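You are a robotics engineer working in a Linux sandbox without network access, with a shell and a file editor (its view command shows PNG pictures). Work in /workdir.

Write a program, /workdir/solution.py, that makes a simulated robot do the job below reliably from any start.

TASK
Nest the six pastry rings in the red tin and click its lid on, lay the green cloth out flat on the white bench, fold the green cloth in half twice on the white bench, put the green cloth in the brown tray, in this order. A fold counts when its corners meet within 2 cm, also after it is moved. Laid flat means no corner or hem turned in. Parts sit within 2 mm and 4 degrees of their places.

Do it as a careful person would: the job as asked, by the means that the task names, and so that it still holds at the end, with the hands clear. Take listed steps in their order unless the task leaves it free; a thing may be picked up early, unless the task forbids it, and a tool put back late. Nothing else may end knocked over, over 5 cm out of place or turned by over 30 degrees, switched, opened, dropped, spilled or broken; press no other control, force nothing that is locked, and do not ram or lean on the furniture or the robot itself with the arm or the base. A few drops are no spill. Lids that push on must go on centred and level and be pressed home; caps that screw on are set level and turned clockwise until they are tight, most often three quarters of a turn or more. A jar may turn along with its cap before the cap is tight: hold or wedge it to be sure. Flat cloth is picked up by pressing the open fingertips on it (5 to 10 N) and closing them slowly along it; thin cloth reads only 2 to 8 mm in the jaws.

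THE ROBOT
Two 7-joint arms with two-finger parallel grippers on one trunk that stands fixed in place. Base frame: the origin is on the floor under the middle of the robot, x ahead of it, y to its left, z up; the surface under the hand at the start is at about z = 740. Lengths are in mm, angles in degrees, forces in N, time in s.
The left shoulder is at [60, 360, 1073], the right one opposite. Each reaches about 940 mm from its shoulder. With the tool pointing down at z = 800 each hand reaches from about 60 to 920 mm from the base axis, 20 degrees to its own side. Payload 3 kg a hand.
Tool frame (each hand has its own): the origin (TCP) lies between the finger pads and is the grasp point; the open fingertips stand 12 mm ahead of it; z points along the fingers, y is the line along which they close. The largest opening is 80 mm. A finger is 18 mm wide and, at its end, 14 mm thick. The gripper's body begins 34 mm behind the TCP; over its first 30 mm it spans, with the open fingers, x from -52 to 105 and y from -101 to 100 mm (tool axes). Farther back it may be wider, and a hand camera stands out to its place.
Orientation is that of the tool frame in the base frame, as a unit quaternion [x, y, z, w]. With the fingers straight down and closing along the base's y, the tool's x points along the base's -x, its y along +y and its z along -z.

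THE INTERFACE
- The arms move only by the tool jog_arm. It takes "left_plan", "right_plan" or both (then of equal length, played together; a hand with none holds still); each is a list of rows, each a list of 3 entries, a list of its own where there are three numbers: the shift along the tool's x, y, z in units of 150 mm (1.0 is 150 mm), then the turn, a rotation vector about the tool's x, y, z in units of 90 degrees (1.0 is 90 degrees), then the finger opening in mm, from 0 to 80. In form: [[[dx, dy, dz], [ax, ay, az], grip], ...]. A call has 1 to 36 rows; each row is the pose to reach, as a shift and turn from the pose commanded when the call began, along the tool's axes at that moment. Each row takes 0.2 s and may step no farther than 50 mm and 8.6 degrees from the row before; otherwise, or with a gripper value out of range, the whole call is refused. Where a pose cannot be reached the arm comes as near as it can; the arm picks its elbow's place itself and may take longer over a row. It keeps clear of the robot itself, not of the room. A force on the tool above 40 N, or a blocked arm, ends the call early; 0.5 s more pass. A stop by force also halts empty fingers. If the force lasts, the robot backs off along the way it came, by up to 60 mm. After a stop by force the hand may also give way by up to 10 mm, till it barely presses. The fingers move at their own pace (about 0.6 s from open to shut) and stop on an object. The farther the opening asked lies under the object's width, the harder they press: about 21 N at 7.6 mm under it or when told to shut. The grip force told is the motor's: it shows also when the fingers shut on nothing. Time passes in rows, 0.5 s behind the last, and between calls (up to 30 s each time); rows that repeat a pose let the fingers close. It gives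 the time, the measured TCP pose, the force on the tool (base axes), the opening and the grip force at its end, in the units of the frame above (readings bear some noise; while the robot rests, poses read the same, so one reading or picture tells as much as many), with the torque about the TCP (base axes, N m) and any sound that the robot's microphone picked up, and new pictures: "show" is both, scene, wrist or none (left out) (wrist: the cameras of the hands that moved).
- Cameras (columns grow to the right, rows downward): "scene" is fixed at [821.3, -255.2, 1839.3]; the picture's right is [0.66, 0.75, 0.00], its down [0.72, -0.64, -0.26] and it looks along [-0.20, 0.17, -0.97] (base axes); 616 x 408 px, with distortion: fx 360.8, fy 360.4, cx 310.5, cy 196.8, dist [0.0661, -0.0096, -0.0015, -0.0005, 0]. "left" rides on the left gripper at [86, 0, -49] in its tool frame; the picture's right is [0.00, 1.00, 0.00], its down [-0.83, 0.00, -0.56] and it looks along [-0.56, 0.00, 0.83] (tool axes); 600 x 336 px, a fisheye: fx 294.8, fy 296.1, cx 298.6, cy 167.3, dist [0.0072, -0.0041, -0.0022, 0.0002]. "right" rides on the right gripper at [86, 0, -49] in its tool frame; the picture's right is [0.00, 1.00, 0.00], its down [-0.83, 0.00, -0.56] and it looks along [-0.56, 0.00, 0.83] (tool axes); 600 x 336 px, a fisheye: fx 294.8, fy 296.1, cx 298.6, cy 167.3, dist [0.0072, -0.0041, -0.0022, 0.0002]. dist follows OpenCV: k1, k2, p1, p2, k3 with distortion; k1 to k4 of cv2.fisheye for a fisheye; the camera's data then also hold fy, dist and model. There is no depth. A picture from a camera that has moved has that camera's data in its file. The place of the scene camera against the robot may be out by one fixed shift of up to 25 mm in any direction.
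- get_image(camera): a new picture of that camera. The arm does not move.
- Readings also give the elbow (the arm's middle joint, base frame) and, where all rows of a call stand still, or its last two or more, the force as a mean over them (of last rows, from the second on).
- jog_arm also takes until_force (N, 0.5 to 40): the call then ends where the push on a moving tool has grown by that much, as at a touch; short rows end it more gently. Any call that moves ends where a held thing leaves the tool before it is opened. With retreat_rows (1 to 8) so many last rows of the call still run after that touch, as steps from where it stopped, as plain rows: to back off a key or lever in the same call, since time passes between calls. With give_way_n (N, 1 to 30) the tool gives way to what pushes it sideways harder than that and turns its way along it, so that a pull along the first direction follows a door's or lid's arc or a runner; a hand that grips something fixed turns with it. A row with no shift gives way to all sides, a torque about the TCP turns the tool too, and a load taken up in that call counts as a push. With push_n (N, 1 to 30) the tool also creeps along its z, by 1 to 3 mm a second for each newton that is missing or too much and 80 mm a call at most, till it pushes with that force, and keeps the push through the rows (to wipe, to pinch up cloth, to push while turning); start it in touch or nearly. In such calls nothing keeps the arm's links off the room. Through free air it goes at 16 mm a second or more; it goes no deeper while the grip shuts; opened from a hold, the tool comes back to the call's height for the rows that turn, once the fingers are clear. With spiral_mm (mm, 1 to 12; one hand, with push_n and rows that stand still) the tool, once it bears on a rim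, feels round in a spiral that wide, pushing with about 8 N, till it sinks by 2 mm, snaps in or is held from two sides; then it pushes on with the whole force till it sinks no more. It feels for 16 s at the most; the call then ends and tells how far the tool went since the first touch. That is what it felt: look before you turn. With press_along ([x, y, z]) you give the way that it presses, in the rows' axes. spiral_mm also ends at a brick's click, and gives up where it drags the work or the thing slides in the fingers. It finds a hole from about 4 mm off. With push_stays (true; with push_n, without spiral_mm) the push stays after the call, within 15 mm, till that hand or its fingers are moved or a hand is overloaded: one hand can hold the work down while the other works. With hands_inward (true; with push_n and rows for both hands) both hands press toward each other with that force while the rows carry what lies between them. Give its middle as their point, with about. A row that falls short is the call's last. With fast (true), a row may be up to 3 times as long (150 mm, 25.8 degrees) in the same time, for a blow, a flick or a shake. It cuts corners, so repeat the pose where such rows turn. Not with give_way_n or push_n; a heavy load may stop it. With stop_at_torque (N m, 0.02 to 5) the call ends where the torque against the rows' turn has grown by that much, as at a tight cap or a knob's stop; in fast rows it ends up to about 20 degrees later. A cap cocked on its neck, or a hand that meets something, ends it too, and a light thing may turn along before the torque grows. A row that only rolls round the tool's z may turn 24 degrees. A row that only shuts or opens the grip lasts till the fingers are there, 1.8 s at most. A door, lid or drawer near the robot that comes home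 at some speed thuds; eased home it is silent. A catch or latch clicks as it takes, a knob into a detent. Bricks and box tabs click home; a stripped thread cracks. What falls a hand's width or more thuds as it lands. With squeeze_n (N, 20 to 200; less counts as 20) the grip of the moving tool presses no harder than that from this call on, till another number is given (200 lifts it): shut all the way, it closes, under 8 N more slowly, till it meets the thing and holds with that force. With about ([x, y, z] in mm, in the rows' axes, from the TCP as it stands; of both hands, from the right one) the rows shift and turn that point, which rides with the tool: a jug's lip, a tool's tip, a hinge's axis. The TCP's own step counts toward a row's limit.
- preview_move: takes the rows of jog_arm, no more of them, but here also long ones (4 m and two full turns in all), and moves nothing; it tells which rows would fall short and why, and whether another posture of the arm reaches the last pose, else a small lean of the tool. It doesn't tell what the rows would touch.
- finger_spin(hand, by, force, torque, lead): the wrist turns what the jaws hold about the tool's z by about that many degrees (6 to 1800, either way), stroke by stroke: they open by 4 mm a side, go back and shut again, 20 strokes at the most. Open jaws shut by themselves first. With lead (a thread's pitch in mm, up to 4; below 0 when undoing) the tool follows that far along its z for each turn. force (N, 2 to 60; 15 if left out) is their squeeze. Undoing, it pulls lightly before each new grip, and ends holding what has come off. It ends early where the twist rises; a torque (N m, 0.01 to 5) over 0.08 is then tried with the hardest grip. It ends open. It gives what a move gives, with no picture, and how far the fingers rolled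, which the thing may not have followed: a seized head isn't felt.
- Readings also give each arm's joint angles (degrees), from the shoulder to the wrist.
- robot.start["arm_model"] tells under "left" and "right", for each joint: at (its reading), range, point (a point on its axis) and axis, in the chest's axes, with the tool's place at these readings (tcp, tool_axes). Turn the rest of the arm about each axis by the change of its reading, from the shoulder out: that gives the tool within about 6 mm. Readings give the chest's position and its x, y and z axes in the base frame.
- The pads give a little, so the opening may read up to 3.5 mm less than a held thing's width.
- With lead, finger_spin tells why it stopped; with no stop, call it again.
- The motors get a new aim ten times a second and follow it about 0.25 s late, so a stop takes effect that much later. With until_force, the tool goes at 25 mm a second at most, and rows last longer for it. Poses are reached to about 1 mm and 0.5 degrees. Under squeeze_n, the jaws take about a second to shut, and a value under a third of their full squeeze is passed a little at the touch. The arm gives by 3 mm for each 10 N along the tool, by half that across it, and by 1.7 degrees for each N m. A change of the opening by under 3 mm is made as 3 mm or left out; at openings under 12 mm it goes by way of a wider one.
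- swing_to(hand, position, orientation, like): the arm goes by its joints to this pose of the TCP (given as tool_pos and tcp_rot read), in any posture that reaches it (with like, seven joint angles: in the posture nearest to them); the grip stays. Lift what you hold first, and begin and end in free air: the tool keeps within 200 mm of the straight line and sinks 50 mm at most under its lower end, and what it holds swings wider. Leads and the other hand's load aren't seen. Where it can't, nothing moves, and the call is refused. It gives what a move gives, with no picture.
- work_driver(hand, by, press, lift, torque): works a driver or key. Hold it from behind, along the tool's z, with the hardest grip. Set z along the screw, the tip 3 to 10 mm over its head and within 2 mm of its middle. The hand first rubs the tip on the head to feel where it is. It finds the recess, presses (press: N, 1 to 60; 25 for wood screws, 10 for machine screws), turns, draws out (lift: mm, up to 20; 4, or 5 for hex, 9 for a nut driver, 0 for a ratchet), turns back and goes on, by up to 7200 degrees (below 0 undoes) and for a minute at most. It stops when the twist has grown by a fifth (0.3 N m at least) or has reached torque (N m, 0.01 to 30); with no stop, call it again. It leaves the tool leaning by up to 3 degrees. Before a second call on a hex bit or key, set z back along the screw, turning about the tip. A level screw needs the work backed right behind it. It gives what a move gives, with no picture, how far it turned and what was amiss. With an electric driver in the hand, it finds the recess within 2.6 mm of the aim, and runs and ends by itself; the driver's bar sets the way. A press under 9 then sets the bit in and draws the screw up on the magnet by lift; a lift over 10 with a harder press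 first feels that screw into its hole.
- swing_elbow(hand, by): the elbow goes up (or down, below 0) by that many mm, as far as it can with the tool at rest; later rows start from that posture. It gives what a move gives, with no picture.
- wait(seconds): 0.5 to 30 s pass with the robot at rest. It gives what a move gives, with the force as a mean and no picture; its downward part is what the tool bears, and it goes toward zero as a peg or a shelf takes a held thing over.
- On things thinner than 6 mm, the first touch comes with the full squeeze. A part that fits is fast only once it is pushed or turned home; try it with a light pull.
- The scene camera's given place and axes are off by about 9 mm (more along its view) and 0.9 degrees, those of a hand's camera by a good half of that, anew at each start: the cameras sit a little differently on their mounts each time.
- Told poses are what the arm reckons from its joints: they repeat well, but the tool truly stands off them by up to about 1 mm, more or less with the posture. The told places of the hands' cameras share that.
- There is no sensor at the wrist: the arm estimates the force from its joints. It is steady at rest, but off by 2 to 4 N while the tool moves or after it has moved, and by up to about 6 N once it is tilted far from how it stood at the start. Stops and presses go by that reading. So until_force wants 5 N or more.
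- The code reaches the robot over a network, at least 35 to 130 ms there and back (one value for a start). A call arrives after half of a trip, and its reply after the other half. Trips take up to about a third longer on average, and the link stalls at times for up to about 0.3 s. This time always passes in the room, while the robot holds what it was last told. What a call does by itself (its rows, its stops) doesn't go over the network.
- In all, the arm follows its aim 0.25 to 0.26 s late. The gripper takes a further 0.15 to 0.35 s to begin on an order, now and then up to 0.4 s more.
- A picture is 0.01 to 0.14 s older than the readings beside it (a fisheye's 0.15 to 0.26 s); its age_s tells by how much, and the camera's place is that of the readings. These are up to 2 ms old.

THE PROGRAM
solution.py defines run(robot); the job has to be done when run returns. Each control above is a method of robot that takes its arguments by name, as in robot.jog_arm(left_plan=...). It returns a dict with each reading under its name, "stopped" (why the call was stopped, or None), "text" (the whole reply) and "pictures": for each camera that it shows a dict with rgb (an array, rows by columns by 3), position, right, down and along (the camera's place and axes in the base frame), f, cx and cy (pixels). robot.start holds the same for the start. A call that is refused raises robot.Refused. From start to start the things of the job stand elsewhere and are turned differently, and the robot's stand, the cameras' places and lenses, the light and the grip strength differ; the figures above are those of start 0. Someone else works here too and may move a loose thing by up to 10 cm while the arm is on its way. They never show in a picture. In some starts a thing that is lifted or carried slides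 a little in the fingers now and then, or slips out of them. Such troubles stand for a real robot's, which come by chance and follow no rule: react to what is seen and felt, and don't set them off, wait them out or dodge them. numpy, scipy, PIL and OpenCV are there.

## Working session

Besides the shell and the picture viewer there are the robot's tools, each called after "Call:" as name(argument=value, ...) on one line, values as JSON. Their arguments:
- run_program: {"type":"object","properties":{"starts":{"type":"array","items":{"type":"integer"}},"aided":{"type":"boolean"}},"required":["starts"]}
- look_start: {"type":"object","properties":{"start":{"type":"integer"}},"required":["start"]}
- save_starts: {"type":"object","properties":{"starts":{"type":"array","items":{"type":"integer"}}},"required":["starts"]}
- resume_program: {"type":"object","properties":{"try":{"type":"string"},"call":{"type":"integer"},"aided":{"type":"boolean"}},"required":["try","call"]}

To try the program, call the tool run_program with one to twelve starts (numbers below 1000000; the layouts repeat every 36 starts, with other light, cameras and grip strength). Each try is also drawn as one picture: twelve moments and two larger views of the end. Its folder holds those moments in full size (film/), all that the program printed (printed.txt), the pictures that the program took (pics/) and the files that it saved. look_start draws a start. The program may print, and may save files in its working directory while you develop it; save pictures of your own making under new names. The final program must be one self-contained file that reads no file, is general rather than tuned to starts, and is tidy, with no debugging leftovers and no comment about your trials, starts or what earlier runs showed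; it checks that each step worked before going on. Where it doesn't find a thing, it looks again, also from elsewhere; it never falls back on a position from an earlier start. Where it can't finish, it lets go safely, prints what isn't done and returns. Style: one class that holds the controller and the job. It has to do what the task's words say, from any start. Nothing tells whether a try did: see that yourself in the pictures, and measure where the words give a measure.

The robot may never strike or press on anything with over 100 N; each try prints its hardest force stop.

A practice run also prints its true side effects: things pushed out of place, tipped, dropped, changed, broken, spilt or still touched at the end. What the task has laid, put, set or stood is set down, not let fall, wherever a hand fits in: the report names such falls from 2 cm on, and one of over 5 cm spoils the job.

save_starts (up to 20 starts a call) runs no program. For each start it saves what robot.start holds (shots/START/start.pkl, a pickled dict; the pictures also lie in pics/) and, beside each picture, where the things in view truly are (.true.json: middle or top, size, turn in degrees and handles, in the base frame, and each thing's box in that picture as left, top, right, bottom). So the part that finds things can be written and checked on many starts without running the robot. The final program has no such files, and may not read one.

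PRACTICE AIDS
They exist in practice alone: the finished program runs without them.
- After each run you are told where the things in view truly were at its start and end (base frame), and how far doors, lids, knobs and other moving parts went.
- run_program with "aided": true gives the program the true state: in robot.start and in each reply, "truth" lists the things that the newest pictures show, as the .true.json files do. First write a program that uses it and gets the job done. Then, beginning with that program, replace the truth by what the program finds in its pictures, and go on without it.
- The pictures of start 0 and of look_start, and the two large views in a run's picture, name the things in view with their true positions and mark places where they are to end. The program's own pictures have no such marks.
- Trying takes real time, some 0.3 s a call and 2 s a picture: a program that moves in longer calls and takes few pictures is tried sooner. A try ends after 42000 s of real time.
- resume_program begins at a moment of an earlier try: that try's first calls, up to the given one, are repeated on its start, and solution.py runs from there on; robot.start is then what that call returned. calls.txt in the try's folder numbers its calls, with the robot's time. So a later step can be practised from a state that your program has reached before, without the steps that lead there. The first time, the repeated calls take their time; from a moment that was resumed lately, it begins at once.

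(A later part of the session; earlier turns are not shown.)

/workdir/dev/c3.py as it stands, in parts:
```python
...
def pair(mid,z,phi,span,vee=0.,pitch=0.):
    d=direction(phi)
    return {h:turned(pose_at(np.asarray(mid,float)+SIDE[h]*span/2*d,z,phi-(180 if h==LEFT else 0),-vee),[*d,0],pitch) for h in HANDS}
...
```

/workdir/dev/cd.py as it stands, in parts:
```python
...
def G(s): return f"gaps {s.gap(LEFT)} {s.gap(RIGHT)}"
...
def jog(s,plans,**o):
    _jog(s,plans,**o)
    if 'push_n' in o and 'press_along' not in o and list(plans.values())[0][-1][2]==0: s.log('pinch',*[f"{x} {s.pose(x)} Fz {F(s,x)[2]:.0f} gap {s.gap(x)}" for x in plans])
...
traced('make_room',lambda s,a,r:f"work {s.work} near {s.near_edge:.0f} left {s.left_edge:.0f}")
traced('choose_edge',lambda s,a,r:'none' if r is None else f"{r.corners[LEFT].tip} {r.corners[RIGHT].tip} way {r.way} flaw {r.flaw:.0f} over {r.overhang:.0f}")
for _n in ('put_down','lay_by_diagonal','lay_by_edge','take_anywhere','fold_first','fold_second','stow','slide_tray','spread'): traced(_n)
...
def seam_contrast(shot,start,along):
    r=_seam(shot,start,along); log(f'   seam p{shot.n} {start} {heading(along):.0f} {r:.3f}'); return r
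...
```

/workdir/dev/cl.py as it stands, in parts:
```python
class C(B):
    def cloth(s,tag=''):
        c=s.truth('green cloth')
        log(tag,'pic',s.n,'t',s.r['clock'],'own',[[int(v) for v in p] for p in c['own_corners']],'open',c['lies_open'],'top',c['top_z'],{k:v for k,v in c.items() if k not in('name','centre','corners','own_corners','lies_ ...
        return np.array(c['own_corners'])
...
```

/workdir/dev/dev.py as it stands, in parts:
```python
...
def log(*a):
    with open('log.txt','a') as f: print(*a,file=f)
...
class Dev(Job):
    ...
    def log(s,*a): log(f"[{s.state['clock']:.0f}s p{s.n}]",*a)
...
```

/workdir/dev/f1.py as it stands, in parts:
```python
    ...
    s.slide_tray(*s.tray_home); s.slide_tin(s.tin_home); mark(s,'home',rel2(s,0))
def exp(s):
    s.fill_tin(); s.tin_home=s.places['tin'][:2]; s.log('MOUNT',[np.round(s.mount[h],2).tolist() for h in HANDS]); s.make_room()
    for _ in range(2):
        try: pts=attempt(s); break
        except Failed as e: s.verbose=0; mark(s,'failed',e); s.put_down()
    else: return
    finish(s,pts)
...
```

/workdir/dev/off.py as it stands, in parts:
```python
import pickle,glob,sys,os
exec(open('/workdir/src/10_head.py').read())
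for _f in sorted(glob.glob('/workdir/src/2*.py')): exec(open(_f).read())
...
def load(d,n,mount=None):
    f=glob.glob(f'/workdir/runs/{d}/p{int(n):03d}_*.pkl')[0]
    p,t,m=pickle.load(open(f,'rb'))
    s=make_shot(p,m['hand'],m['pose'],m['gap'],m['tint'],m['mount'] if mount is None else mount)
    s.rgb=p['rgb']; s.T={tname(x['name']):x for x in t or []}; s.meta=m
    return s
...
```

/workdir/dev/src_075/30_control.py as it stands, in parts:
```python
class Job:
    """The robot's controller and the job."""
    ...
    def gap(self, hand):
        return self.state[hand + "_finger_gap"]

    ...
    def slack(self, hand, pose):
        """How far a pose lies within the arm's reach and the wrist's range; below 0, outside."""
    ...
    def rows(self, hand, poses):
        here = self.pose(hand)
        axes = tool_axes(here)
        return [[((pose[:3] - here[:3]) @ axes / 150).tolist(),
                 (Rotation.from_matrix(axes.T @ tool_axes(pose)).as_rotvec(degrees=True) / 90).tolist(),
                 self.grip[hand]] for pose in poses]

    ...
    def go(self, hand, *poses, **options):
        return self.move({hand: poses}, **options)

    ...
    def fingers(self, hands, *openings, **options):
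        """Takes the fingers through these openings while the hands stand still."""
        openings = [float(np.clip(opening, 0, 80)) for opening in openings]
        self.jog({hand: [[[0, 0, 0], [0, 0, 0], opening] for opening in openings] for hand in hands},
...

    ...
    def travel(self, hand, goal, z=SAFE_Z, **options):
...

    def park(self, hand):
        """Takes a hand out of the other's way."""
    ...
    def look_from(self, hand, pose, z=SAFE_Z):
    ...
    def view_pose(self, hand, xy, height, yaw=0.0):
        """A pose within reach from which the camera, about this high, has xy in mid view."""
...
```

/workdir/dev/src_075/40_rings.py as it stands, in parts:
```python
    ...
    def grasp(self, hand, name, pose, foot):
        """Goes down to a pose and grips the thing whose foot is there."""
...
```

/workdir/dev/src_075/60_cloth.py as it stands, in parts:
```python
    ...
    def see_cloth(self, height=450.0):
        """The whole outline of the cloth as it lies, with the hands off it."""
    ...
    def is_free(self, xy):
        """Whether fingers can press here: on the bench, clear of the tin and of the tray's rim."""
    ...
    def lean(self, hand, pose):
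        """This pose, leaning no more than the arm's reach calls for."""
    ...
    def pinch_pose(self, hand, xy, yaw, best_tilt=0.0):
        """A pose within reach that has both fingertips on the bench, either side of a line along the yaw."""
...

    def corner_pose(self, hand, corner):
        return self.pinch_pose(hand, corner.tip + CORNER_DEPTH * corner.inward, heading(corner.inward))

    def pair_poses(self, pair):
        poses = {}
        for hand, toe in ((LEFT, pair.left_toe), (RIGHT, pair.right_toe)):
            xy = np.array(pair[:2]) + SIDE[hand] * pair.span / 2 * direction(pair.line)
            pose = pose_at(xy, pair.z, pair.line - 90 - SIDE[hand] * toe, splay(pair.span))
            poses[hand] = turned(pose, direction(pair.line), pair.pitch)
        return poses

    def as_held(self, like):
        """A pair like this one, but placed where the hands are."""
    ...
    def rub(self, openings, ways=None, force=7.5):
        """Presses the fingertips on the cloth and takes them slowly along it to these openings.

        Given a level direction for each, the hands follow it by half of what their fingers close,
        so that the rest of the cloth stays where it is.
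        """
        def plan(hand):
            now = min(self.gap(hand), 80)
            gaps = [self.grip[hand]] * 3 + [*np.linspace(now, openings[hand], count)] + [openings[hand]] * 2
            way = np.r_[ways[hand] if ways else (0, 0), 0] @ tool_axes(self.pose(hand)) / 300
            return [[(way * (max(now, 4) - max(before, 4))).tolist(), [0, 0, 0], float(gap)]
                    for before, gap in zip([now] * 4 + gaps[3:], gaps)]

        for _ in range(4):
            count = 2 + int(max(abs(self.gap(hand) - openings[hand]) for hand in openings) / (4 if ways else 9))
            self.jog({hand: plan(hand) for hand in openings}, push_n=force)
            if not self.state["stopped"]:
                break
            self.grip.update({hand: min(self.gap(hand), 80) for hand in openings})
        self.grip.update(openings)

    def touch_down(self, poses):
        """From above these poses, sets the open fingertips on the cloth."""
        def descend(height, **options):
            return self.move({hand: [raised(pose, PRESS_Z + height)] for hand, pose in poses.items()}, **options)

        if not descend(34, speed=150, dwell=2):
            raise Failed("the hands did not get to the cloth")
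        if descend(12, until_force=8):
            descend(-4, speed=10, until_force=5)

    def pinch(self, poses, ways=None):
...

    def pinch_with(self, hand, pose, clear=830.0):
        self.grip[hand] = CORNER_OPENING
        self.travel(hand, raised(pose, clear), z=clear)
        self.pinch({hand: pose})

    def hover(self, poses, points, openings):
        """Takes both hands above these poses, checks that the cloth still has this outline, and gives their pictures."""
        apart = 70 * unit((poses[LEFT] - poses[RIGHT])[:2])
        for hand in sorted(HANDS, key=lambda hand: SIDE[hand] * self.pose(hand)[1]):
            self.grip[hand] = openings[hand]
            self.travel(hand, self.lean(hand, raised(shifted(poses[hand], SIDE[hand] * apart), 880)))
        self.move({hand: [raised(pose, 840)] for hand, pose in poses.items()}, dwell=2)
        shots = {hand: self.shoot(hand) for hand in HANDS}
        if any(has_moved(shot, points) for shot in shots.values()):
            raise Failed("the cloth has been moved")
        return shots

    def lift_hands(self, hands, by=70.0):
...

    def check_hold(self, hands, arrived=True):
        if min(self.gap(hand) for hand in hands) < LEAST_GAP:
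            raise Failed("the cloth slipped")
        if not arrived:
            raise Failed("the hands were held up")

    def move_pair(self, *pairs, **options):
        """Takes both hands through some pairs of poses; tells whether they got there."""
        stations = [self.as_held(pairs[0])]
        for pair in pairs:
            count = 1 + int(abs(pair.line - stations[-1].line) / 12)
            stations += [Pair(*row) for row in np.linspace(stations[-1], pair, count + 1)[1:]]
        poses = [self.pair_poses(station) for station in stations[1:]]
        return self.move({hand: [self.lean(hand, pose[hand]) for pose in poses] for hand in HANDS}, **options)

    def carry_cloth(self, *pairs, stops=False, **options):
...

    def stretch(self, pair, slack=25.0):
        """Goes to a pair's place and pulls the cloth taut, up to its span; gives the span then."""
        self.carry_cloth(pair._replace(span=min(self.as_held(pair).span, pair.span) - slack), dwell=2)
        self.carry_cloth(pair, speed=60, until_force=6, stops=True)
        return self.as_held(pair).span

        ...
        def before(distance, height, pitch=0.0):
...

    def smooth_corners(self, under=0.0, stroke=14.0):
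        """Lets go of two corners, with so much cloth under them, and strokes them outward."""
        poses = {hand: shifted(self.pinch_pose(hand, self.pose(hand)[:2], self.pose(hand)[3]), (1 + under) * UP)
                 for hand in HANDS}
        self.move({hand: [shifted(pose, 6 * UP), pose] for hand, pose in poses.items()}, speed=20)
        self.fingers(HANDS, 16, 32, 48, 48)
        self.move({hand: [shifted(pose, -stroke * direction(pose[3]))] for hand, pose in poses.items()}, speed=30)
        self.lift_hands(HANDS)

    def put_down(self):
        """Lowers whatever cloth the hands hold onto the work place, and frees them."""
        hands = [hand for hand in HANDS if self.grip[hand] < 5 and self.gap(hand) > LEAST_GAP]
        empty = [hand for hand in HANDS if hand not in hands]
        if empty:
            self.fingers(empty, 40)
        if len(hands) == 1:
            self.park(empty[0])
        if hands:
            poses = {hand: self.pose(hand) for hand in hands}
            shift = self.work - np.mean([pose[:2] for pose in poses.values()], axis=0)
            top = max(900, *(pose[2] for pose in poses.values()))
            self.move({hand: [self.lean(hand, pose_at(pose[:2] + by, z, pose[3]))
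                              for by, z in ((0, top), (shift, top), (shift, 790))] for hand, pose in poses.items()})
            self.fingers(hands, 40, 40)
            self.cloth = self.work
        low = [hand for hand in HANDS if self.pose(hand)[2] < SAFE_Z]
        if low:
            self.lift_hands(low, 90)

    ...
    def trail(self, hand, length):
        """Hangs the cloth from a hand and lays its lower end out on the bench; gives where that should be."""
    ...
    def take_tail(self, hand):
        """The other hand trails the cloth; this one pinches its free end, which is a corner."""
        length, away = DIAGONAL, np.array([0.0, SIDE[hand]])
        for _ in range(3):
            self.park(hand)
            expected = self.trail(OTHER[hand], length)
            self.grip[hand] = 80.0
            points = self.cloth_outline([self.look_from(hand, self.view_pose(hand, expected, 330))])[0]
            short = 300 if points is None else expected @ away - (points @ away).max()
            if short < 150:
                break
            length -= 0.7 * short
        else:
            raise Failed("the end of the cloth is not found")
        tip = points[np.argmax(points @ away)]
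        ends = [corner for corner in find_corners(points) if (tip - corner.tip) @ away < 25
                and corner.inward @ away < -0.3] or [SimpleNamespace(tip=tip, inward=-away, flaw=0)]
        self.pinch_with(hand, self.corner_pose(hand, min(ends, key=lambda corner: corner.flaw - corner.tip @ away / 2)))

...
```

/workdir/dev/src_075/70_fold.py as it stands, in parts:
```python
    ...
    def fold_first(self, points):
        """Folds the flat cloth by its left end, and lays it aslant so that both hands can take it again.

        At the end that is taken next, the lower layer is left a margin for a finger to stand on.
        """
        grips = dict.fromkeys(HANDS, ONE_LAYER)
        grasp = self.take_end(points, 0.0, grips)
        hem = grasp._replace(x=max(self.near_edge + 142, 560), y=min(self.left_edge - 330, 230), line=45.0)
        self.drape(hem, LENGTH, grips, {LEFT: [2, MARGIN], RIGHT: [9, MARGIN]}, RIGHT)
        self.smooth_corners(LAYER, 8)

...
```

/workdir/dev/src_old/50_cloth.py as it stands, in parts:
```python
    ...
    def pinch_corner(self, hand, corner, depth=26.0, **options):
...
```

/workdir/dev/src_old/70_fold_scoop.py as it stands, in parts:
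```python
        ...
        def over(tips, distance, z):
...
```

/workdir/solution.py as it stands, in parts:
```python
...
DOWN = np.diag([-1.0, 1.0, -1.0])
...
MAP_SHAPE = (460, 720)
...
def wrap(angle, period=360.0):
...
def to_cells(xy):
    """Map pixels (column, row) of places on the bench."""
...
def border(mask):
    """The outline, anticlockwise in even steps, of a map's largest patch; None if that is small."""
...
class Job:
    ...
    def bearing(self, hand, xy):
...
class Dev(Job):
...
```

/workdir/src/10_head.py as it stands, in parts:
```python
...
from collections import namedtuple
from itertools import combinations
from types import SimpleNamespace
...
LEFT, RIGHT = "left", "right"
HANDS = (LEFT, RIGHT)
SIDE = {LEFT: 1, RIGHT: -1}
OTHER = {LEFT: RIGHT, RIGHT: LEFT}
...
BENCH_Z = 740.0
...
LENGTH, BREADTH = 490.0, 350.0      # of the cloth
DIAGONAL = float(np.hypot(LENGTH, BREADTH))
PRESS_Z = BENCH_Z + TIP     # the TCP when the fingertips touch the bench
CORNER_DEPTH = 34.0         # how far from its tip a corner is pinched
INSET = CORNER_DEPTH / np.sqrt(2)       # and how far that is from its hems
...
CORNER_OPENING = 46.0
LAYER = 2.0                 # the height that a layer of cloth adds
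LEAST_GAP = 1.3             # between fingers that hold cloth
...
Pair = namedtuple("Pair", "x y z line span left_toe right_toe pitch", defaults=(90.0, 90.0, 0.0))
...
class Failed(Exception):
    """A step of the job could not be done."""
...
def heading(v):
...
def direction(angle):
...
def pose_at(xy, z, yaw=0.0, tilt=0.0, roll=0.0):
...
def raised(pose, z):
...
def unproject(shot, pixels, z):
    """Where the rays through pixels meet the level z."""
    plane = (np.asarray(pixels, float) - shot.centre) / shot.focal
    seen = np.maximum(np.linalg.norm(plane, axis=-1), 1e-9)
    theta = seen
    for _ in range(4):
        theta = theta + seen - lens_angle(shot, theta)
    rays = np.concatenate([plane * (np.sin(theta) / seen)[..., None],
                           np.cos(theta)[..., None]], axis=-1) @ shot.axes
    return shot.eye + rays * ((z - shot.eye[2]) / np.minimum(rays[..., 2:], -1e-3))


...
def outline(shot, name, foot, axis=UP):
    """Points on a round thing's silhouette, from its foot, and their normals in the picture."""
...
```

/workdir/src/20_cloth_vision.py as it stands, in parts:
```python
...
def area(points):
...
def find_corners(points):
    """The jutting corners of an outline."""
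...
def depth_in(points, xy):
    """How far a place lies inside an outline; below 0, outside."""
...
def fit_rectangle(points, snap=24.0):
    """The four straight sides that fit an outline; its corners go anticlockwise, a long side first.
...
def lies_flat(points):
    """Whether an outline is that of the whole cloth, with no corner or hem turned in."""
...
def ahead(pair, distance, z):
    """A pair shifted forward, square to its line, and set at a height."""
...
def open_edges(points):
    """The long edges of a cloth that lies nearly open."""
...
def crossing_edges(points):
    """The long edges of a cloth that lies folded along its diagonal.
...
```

View /workdir/view/a.png

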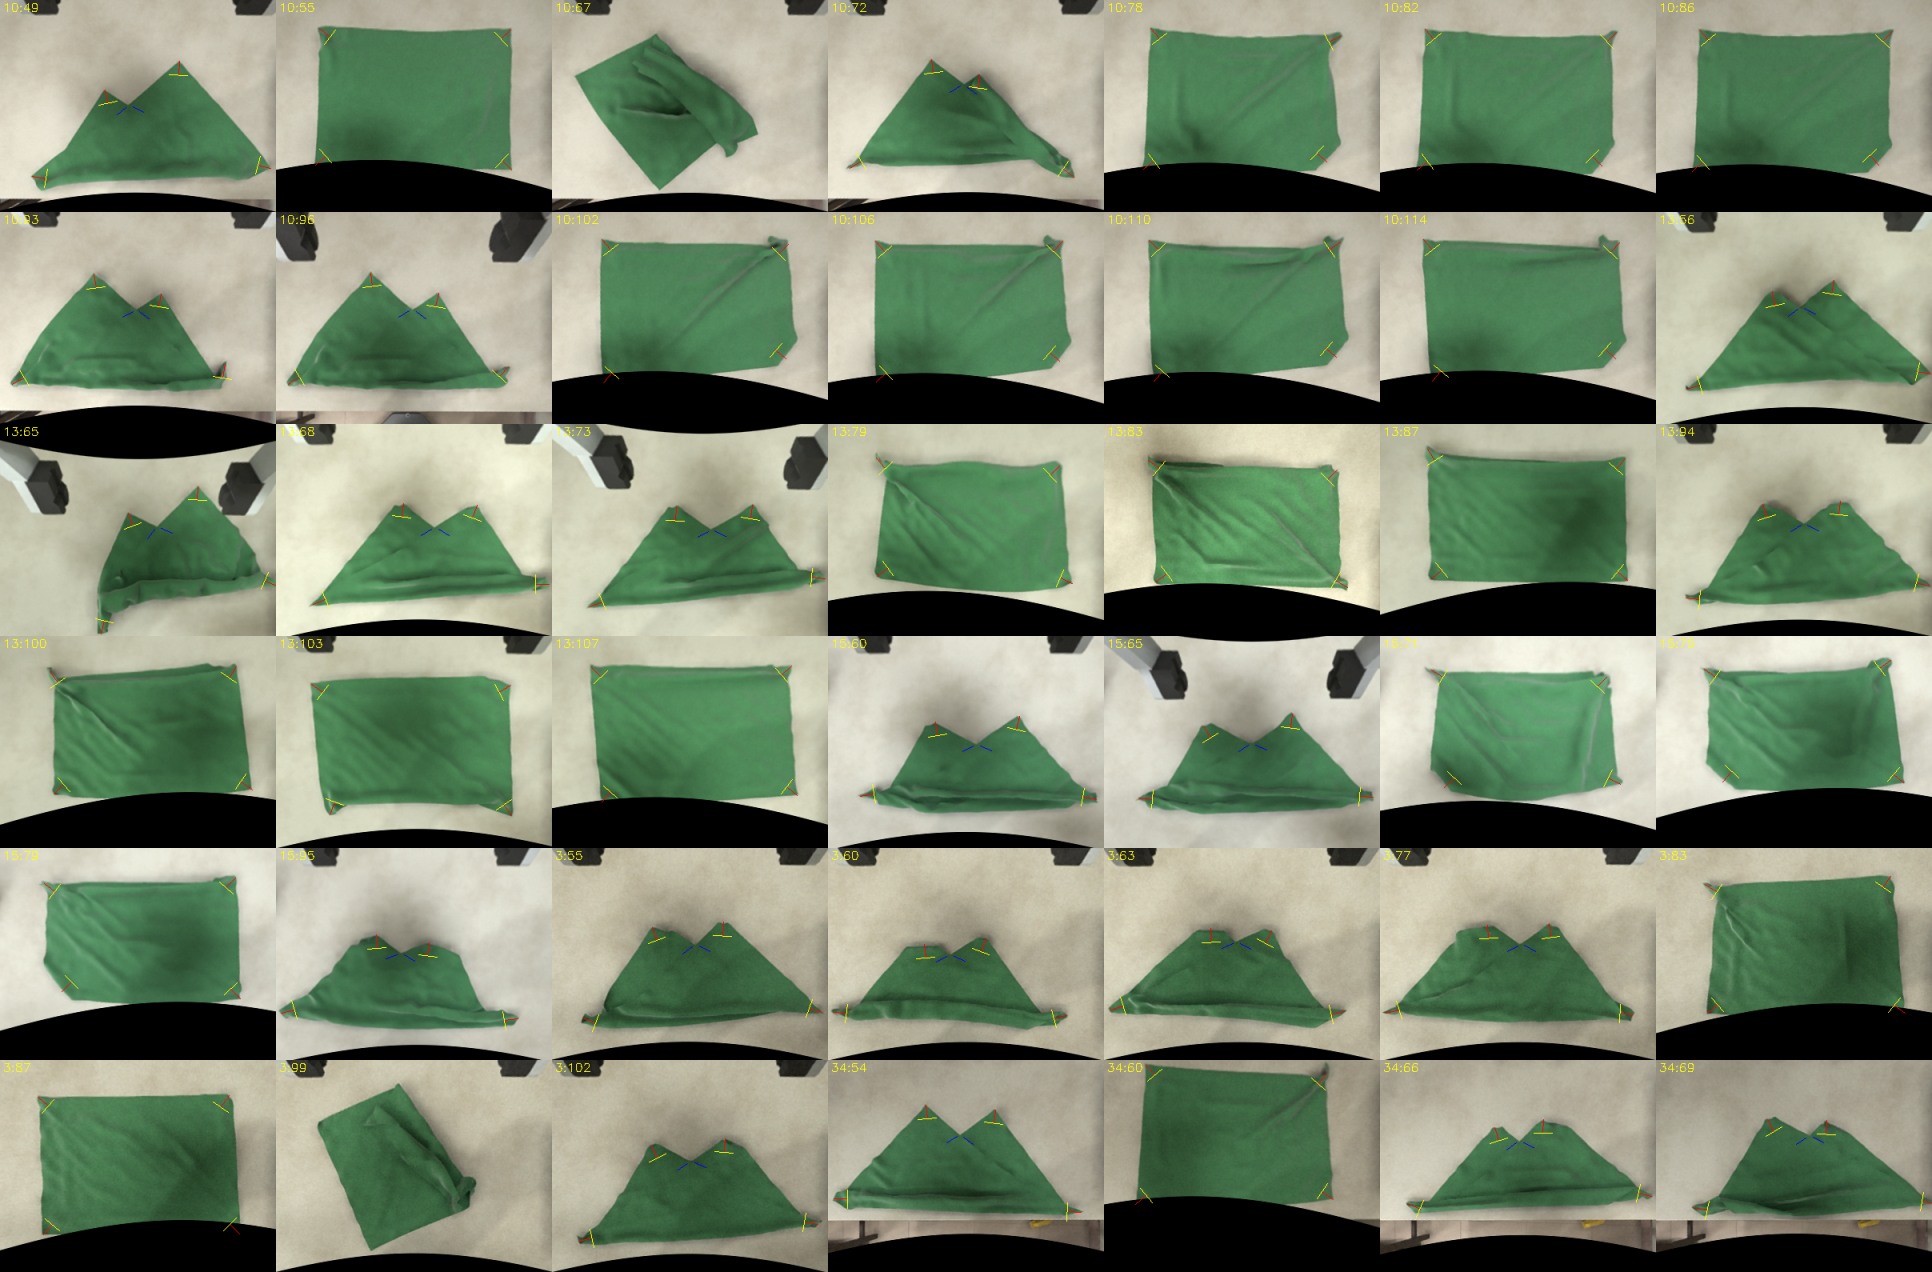

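```bash
cd /workdir && python3 - <<'E'
p='src/60_cloth.py'; s=open(p).read()
def cut(a,b,new):
    global s
    i=s.index(a); j=s.index(b,i) if b else len(s)
    s=s[:i]+new+s[j:]
cut('    def corner_pose','    def pair_poses','''    def corner_pose(self, hand, corner, depth=CORNER_DEPTH):
        return self.pinch_pose(hand, corner.tip + depth * corner.inward, heading(corner.inward))

    def can_pinch(self, hand, corner):
        pose = self.corner_pose(hand, corner)
        return self.is_free(pose[:2]) and self.slack(hand, pose) > 3

''')
cut('        for _ in range(4):\n            count = 2','    def touch_down','''        count = 2 + int(max(abs(self.gap(hand) - openings[hand]) for hand in openings) / (4 if ways else 9))
        for push in ({"push_n": force}, {}, {}):        # fingers that jam on the bench go on without the push
            self.jog({hand: plan(hand) for hand in openings}, **push)
            if not self.state["stopped"]:
                break
            self.grip.update({hand: min(self.gap(hand), 80) for hand in openings})
        self.grip.update(openings)

''')
cut('    def pinch_with','    def hover','''    def pinch_corner(self, hand, corner, clear=825.0):
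        """Pinches a corner, if need be farther in and wider."""
        for depth, opening in ((CORNER_DEPTH, CORNER_OPENING), (42, 60.0), (56, 76.0)):
            pose = self.corner_pose(hand, corner, depth)
            self.grip[hand] = opening
            self.travel(hand, raised(pose, clear), z=clear)
            with suppress(Failed):
                return self.pinch({hand: pose})
        raise Failed("a pinch missed the cloth")

''')
cut('    def check_hold','    def move_pair','''    def holding(self):
        """The hands that hold cloth."""
        return [hand for hand in HANDS if self.grip[hand] < 5 and self.gap(hand) > LEAST_GAP]

    def check_hold(self, hands, arrived=True):
        if set(hands) - set(self.holding()):
            raise Failed("the cloth slipped")
        if not arrived:
            raise Failed("the hands were held up")

''')
cut('    def stretch','    def smooth_corners','''    def stretch(self, pair):
        """Goes to a pair's place and takes the hands apart, to its span or until the cloth is taut; gives the span."""
        self.carry_cloth(pair._replace(span=min(self.as_held(pair).span, pair.span - 20) - 15), dwell=2)
        self.carry_cloth(pair, speed=14, until_force=5, stops=True)
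        return self.as_held(pair).span - (15 if self.state["stopped"] else 0)

    def swing(self, pairs):
        """Takes both hands quickly through these pairs of poses, one a row."""
        poses = [self.pair_poses(pair) for pair in pairs]
        self.jog({hand: self.rows(hand, [self.lean(hand, pose[hand]) for pose in poses]) for hand in HANDS}, fast=True)
        self.check_hold(HANDS, not self.state["stopped"])

    def lay(self, end, way, hang):
        """Shakes out what hangs this far from both hands and lays it down, going forward (1) or back (-1) to the end.

        It is set swinging first and lands aslant, so that curled corners trail and are not tucked under.
        """
        def at(strides, drop=0.0):
            return ahead(end, way * (strides * STRIDE - hang - 32), BENCH_Z + hang + 32 - drop)

        self.carry_cloth(at(2, -50), speed=180)
        self.swing([at(2.5, -85), at(1.5, -5)] * 3 + [at(2)] * 6)
        self.swing([at(strides) for strides in (1, 0, 0, 1, 2, 2, 1, 0)]
                   + [at(1, 22), at(2, 108), at(3, 194), at(4, hang - 50)])
        self.carry_cloth(ahead(end, -way * 30, BENCH_Z + 45), ahead(end, 0, PRESS_Z + 10), speed=120, dwell=1)
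        self.cloth = np.array(ahead(end, -way * hang / 2, 0)[:2])

''')
s=s.replace("        hands = [hand for hand in HANDS if self.grip[hand] < 5 and self.gap(hand) > LEAST_GAP]\n","        hands = self.holding()\n")
cut('        self.pinch_with(hand, self.corner_pose(hand, min(ends',None,'''        self.pinch_corner(hand, min(ends, key=lambda corner: corner.flaw - corner.tip @ away / 2))

    def take_anywhere(self, points, attempt):
        """Pinches the cloth at what looks most like a corner, on later attempts elsewhere."""
        middle = points.mean(axis=0)
        spots = sorted(find_corners(points), key=lambda corner: 4 * corner.flaw - np.linalg.norm(corner.tip - middle))[:3]
        spots += [SimpleNamespace(tip=xy - [CORNER_DEPTH, 0], inward=direction(0))
                  for xy in (middle, *(points[::40] + middle) / 2) if depth_in(points, xy) > 20]
        options = [(hand, spot) for spot in spots for hand in [RIGHT if spot.tip[1] < 40 else LEFT]
                   if self.can_pinch(hand, spot)]
        if not options:
            raise Failed("the cloth is out of reach")
        hand, spot = options[attempt % len(options)]
        self.park(OTHER[hand])
        self.pinch_corner(hand, spot, clear=860)

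    def hand_over(self, hand):
        """Both hands hold the cloth; the other one lets go, close by this one."""
        other, here = OTHER[hand], self.pose(hand)
        beside = pose_at(here[:2] - [0, SIDE[hand] * 300], here[2] + 90, self.pose(other)[3])
        self.go(other, self.lean(other, beside))
        self.fingers([other], 20, 40, 40)
        self.lift_hands([other])

    def lay_by_diagonal(self, at_corner):
        """From the hold of one hand, finds two opposite corners and lays the cloth down folded between them."""
        end = Pair(self.work[0] - 150, self.work[1], 0.0, 90.0, DIAGONAL - 42)
        for turn in range(int(at_corner), 5):
            hand = OTHER[self.holding()[0]]
            self.take_tail(hand)
            if turn:
                span = self.stretch(end._replace(x=self.work[0] + 40, z=BENCH_Z + 380))
                if span > LENGTH - 10 * turn:
                    self.lay(end._replace(span=span), -1, 305)
                    return self.smooth_corners()
            self.hand_over(hand)
            self.check_hold([hand])
        raise Failed("the cloth is tangled")

    def choose_edge(self, points, ways):
        """The long edge to take next, or None, given the ways of those taken before.

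        Corners straighten while they hang free, so the edge with the better ones is taken, but not over and over.
        Of a cloth folded along its diagonal, it is the edge whose hem is seen to run on over the other layer.
        """
        share, edges = area(points) / (LENGTH * BREADTH), []
        if share > 0.64:
            edges = sorted(open_edges(points), key=lambda edge: edge.flaw + sum(
                weight * (way == edge.way) for weight, way in zip((18, 40), ways[::-1])))
        elif share > 0.38:
            edges = crossing_edges(points)
            if edges:
                spot = edges[0].notch + 30 * np.mean([edge.onward for edge in edges], axis=0)
                hand = RIGHT if spot[1] < 60 else LEFT
                self.park(OTHER[hand])
                shots = [self.look_from(hand, self.view_pose(hand, spot, 170, yaw)) for yaw in (0, -SIDE[hand] * 165)]
                seams = [sum(seam_contrast(shot, edge.notch + 10 * edge.onward, edge.onward) for shot in shots)
                         for edge in edges]
                edges = [edges[np.argmax(seams)]] if len(edges) > 1 or seams[0] > 0.06 else []
        return next((edge for edge in edges if abs(edge.line - 90) < 58
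                     and all(self.can_pinch(hand, edge.corners[hand]) for hand in HANDS)), None)

    def lay_by_edge(self, edge, points):
        """Hangs the cloth from the corners of a long edge and lays it out, the same side up."""
        self.hover({hand: self.corner_pose(hand, edge.corners[hand]) for hand in HANDS}, points,
                   dict.fromkeys(HANDS, CORNER_OPENING))
        for hand in sorted(HANDS, key=lambda hand: edge.corners[hand].flaw):
            self.pinch_corner(hand, edge.corners[hand])
        self.lift_hands(HANDS, 90)
        hang, toe = BREADTH - 42, 90 + 45 * edge.way
        end = Pair(self.work[0] + edge.way * (BREADTH / 2 - INSET), self.work[1], 0.0, 90.0, LENGTH - 58, toe, toe)
        span = self.stretch(end._replace(x=self.work[0] - edge.way * 50, z=BENCH_Z + hang + 80))
        self.lay(end._replace(span=span), edge.way, hang)
        self.smooth_corners()

    def spread(self):
        """Works on the cloth until it lies flat; gives its outline."""
        ways, mishaps = [], 0
        for _ in range(24):
            try:
                at_corner = len(self.holding()) == 1
                if not at_corner:
                    points = self.see_cloth()
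                    if lies_flat(points) and abs(fit_rectangle(points).axis) > 65:
                        return points
                    edge = self.choose_edge(points, ways) if len(ways) < 8 else None
                    if edge is not None:
                        ways.append(edge.way)
                        self.lay_by_edge(edge, points)
                        continue
                    self.take_anywhere(points, mishaps)
                ways = []
                self.lay_by_diagonal(at_corner)
            except Failed:
                mishaps += 1
                if len(self.holding()) != 1 or mishaps % 3 == 0:
                    self.put_down()
        raise Failed("the cloth does not come to lie flat")
''')
open(p,'w').write(s)
p='src/10_head.py'; s=open(p).read()
s=s.replace('from itertools import','from contextlib import suppress\nfrom itertools import')
s=s.replace('LAYER = 2.0 ','STRIDE = 68.0               # how far the arms can swing the cloth in one row\nLAYER = 2.0 ')
open(p,'w').write(s)
p='src/70_fold.py'; s=open(p).read()
s=s.replace("""        hem = grasp._replace(x=max(self.near_edge + 142, 560), y=min(self.left_edge - 330, 230), line=45.0)""",
"""        hem = Pair(max(self.near_edge + 142, 560), min(self.left_edge - 330, 230), 0.0, 45.0, grasp.span)""")
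open(p,'w').write(s)
p='dev/cd.py'; s=open(p).read()
s=s.replace("""way {r.way} flaw {r.flaw:.0f} over {r.overhang:.0f}")""","""way {r.way} flaw {r.flaw:.0f}")""")
s+='''
_swing=Job.swing
def swing(s,pairs):
    t=s.state['clock']; _swing(s,pairs); s.log('swing',f"{s.state['clock']-t-.6:.1f} of {len(pairs)*.2:.1f}",G(s))
Job.swing=swing
'''
open(p,'w').write(s)
E
sed -n '/def rub/,/def pinch_corner/p' src/60_cloth.py; grep -n "pinch_with\|long_edges" src/*.py
```

```text
    def rub(self, openings, ways=None, force=7.5):
        """Presses the fingertips on the cloth and takes them slowly along it to these openings.

        Given a level direction for each, the hands follow it by half of what their fingers close,
        so that the rest of the cloth stays where it is.
        """
        def plan(hand):
            now = min(self.gap(hand), 80)
            gaps = [self.grip[hand]] * 3 + [*np.linspace(now, openings[hand], count)] + [openings[hand]] * 2
            way = np.r_[ways[hand] if ways else (0, 0), 0] @ tool_axes(self.pose(hand)) / 300
            return [[(way * (max(now, 4) - max(before, 4))).tolist(), [0, 0, 0], float(gap)]
                    for before, gap in zip([now] * 4 + gaps[3:], gaps)]

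        count = 2 + int(max(abs(self.gap(hand) - openings[hand]) for hand in openings) / (4 if ways else 9))
        for push in ({"push_n": force}, {}, {}):        # fingers that jam on the bench go on without the push
            self.jog({hand: plan(hand) for hand in openings}, **push)
            if not self.state["stopped"]:
                break
            self.grip.update({hand: min(self.gap(hand), 80) for hand in openings})
        self.grip.update(openings)

    def touch_down(self, poses):
        """From above these poses, sets the open fingertips on the cloth."""
        def descend(height, **options):
            return self.move({hand: [raised(pose, PRESS_Z + height)] for hand, pose in poses.items()}, **options)

        if not descend(34, speed=150, dwell=2):
            raise Failed("the hands did not get to the cloth")
        if descend(12, until_force=8):
            descend(-4, speed=10, until_force=5)

    def pinch(self, poses, ways=None):
        self.touch_down(poses)
        self.rub({hand: 0.0 for hand in poses}, ways, 10.0 if ways else 7.5)
        if not all(LEAST_GAP < self.gap(hand) < 25 for hand in poses):
            self.move({hand: [shifted(self.pose(hand), 6 * UP)] for hand in poses}, speed=40)
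            self.fingers(poses, 20, 40, 40)
            self.lift_hands(poses)
            raise Failed("a pinch missed the cloth")

    def pinch_corner(self, hand, corner, clear=825.0):
```

```bash
cd /workdir && sed -i 's/def pinch_corner(self, hand, corner, clear=825.0)/def pinch_corner(self, hand, corner, clear=840.0)/' src/60_cloth.py && sed -i "s/^def exp(s):/def exp(s):\n    s.limit=980/" dev/f1.py && python3 -m pyflakes --version 2>/dev/null; ./build.sh dev/cd.py dev/f1.py && cat > dev/mock.py <<'E'
# crude dry run of the cloth motions: perfect arm, no pictures
import sys,types,numpy as np,pickle
src=open('/workdir/solution.py').read(); G={}; import os; os.chdir('/tmp'); exec(src,G); globals().update(G)
class R:
    class Refused(Exception): pass
    def __init__(s): s.start=pickle.load(open('/workdir/shots/10/start.pkl','rb')); s.st=dict(s.start); s.short=0
    def jog_arm(s,fast=False,**k):
        st=dict(s.st); n=0
        for h in HANDS:
            rows=k.get(h+'_plan')
            if not rows: continue
            n=len(rows); assert 1<=n<=36,n
            a=np.array([[0]*6]+[[*r[0],*r[1]] for r in rows],float); d=np.diff(a,axis=0); m=3 if fast else 1
            assert np.linalg.norm(d[:,:3],axis=1).max()*150<=50*m+.01,('long row',np.linalg.norm(d[:,:3],axis=1).max()*150)
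            rr=Rotation.from_rotvec(a[:,3:]*90,degrees=True); assert np.degrees((rr[:-1].inv()*rr[1:]).magnitude()).max()<=8.6*m,('turn',np.degrees((rr[:-1].inv()*rr[1:]).magnitude()))
            A=Rotation.from_quat(st[h+'_tcp_rot']); p0=np.array(st[h+'_tool_pos']); y0=Dev.me.pose(h)[3]
            for i in range(1,n+1):
                p=p0+A.apply(a[i,:3]*150); B=A*rr[i]; e=Rotation.from_matrix(B.as_matrix()@DOWN).as_euler('ZYX',degrees=True); y0+=wrap(e[0]-y0)
                sl=Dev.me.slack(h,np.r_[p,y0,e[1:]])
                if sl<0: s.short=min(s.short,sl); print('   short',h,p.round(),round(y0),e[1:].round(),round(sl))
            st[h+'_tool_pos']=p.tolist(); st[h+'_tcp_rot']=B.as_quat().tolist(); st[h+'_finger_gap']=max(rows[-1][2],2.4)
            q=list(st[h+'_joint angles']); q[6]=SIDE[h]*(y0-Dev.me.bearing(h,p)); st[h+'_joint angles']=q
        st['clock']+=n*.2+.6; st['stopped']=None; st['text']=''; s.st=st; return st
def job(near,by):
    s=Dev(R()); s.near_edge=near; s.left_edge=by+610; s.places={'tin':np.array([730,by+530,740.])}
    c=np.array([near+200,by-400.]); s.tray=SimpleNamespace(middle=c,axis=0.,corners=c+np.array([[-160,-125],[160,-125],[160,125],[-160,125.]]))
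    s.work=s.cloth=np.array([max(near+190,600),max(by+70,20)],float); s.shoot=lambda h:None; s.scene=lambda:None; G['has_moved']=lambda *a:False
    return s
def rect(mid,L=490,B=350,ang=90):
    m=np.zeros(MAP_SHAPE,np.uint8); a,b=direction(ang),direction(ang+90)
    cv2.fillPoly(m,[to_cells(np.array([mid+i*a*L/2+j*b*B/2 for i,j in((1,1),(-1,1),(-1,-1),(1,-1))])).round().astype(np.int32)],1); return border(m)
E
cat > /tmp/t.py <<'E'
exec(open('/workdir/dev/mock.py').read())
for near,by in ((220,-110),(270,40),(470,-10),(470,-60)):
    print(near,by); s=job(near,by); pts=rect(s.work)
    for e in open_edges(pts): t=s.state['clock']; print(e.way,[s.can_pinch(h,e.corners[h]) for h in HANDS]); s.lay_by_edge(e,pts); print(s.state['clock']-t)
    s.take_tail=lambda h:s.pinch_corner(h,SimpleNamespace(tip=s.trail(OTHER[h],DIAGONAL),inward=np.array([0,-SIDE[h]])))
    s.take_anywhere(pts,0); s.lay_by_diagonal(False)
E
python3 /tmp/t.py
```

```text
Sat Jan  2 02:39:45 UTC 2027
220 -110Traceback (most recent call last):
  File "/tmp/t.py", line 3, in <module>
    print(near,by); s=job(near,by); pts=rect(s.work)
                      ~~~^^^^^^^^^
  File "<string>", line 27, in job
TypeError: 'function' object does not support item assignment
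```

```bash
cd /workdir && sed -i "s/; G={}; import os; os.chdir('\/tmp'); exec(src,G); globals().update(G)/; import os; os.chdir('\/tmp'); exec(src)/; s/G\['has_moved'\]/globals()['has_moved']/" dev/mock.py && python3 /tmp/t.py
```

```text
220 -110
-1.0 [np.True_, np.True_]
41.60000000000001
1.0 [np.True_, np.True_]
44.400000000000006
270 40
-1.0 [np.True_, np.True_]
41.60000000000001
1.0 [np.True_, np.True_]
44.400000000000006
470 -10
-1.0 [np.True_, np.True_]
41.400000000000006
1.0 [np.True_, np.True_]
44.60000000000001
470 -60
-1.0 [np.True_, np.True_]
41.400000000000006
1.0 [np.True_, np.True_]
44.400000000000006
```

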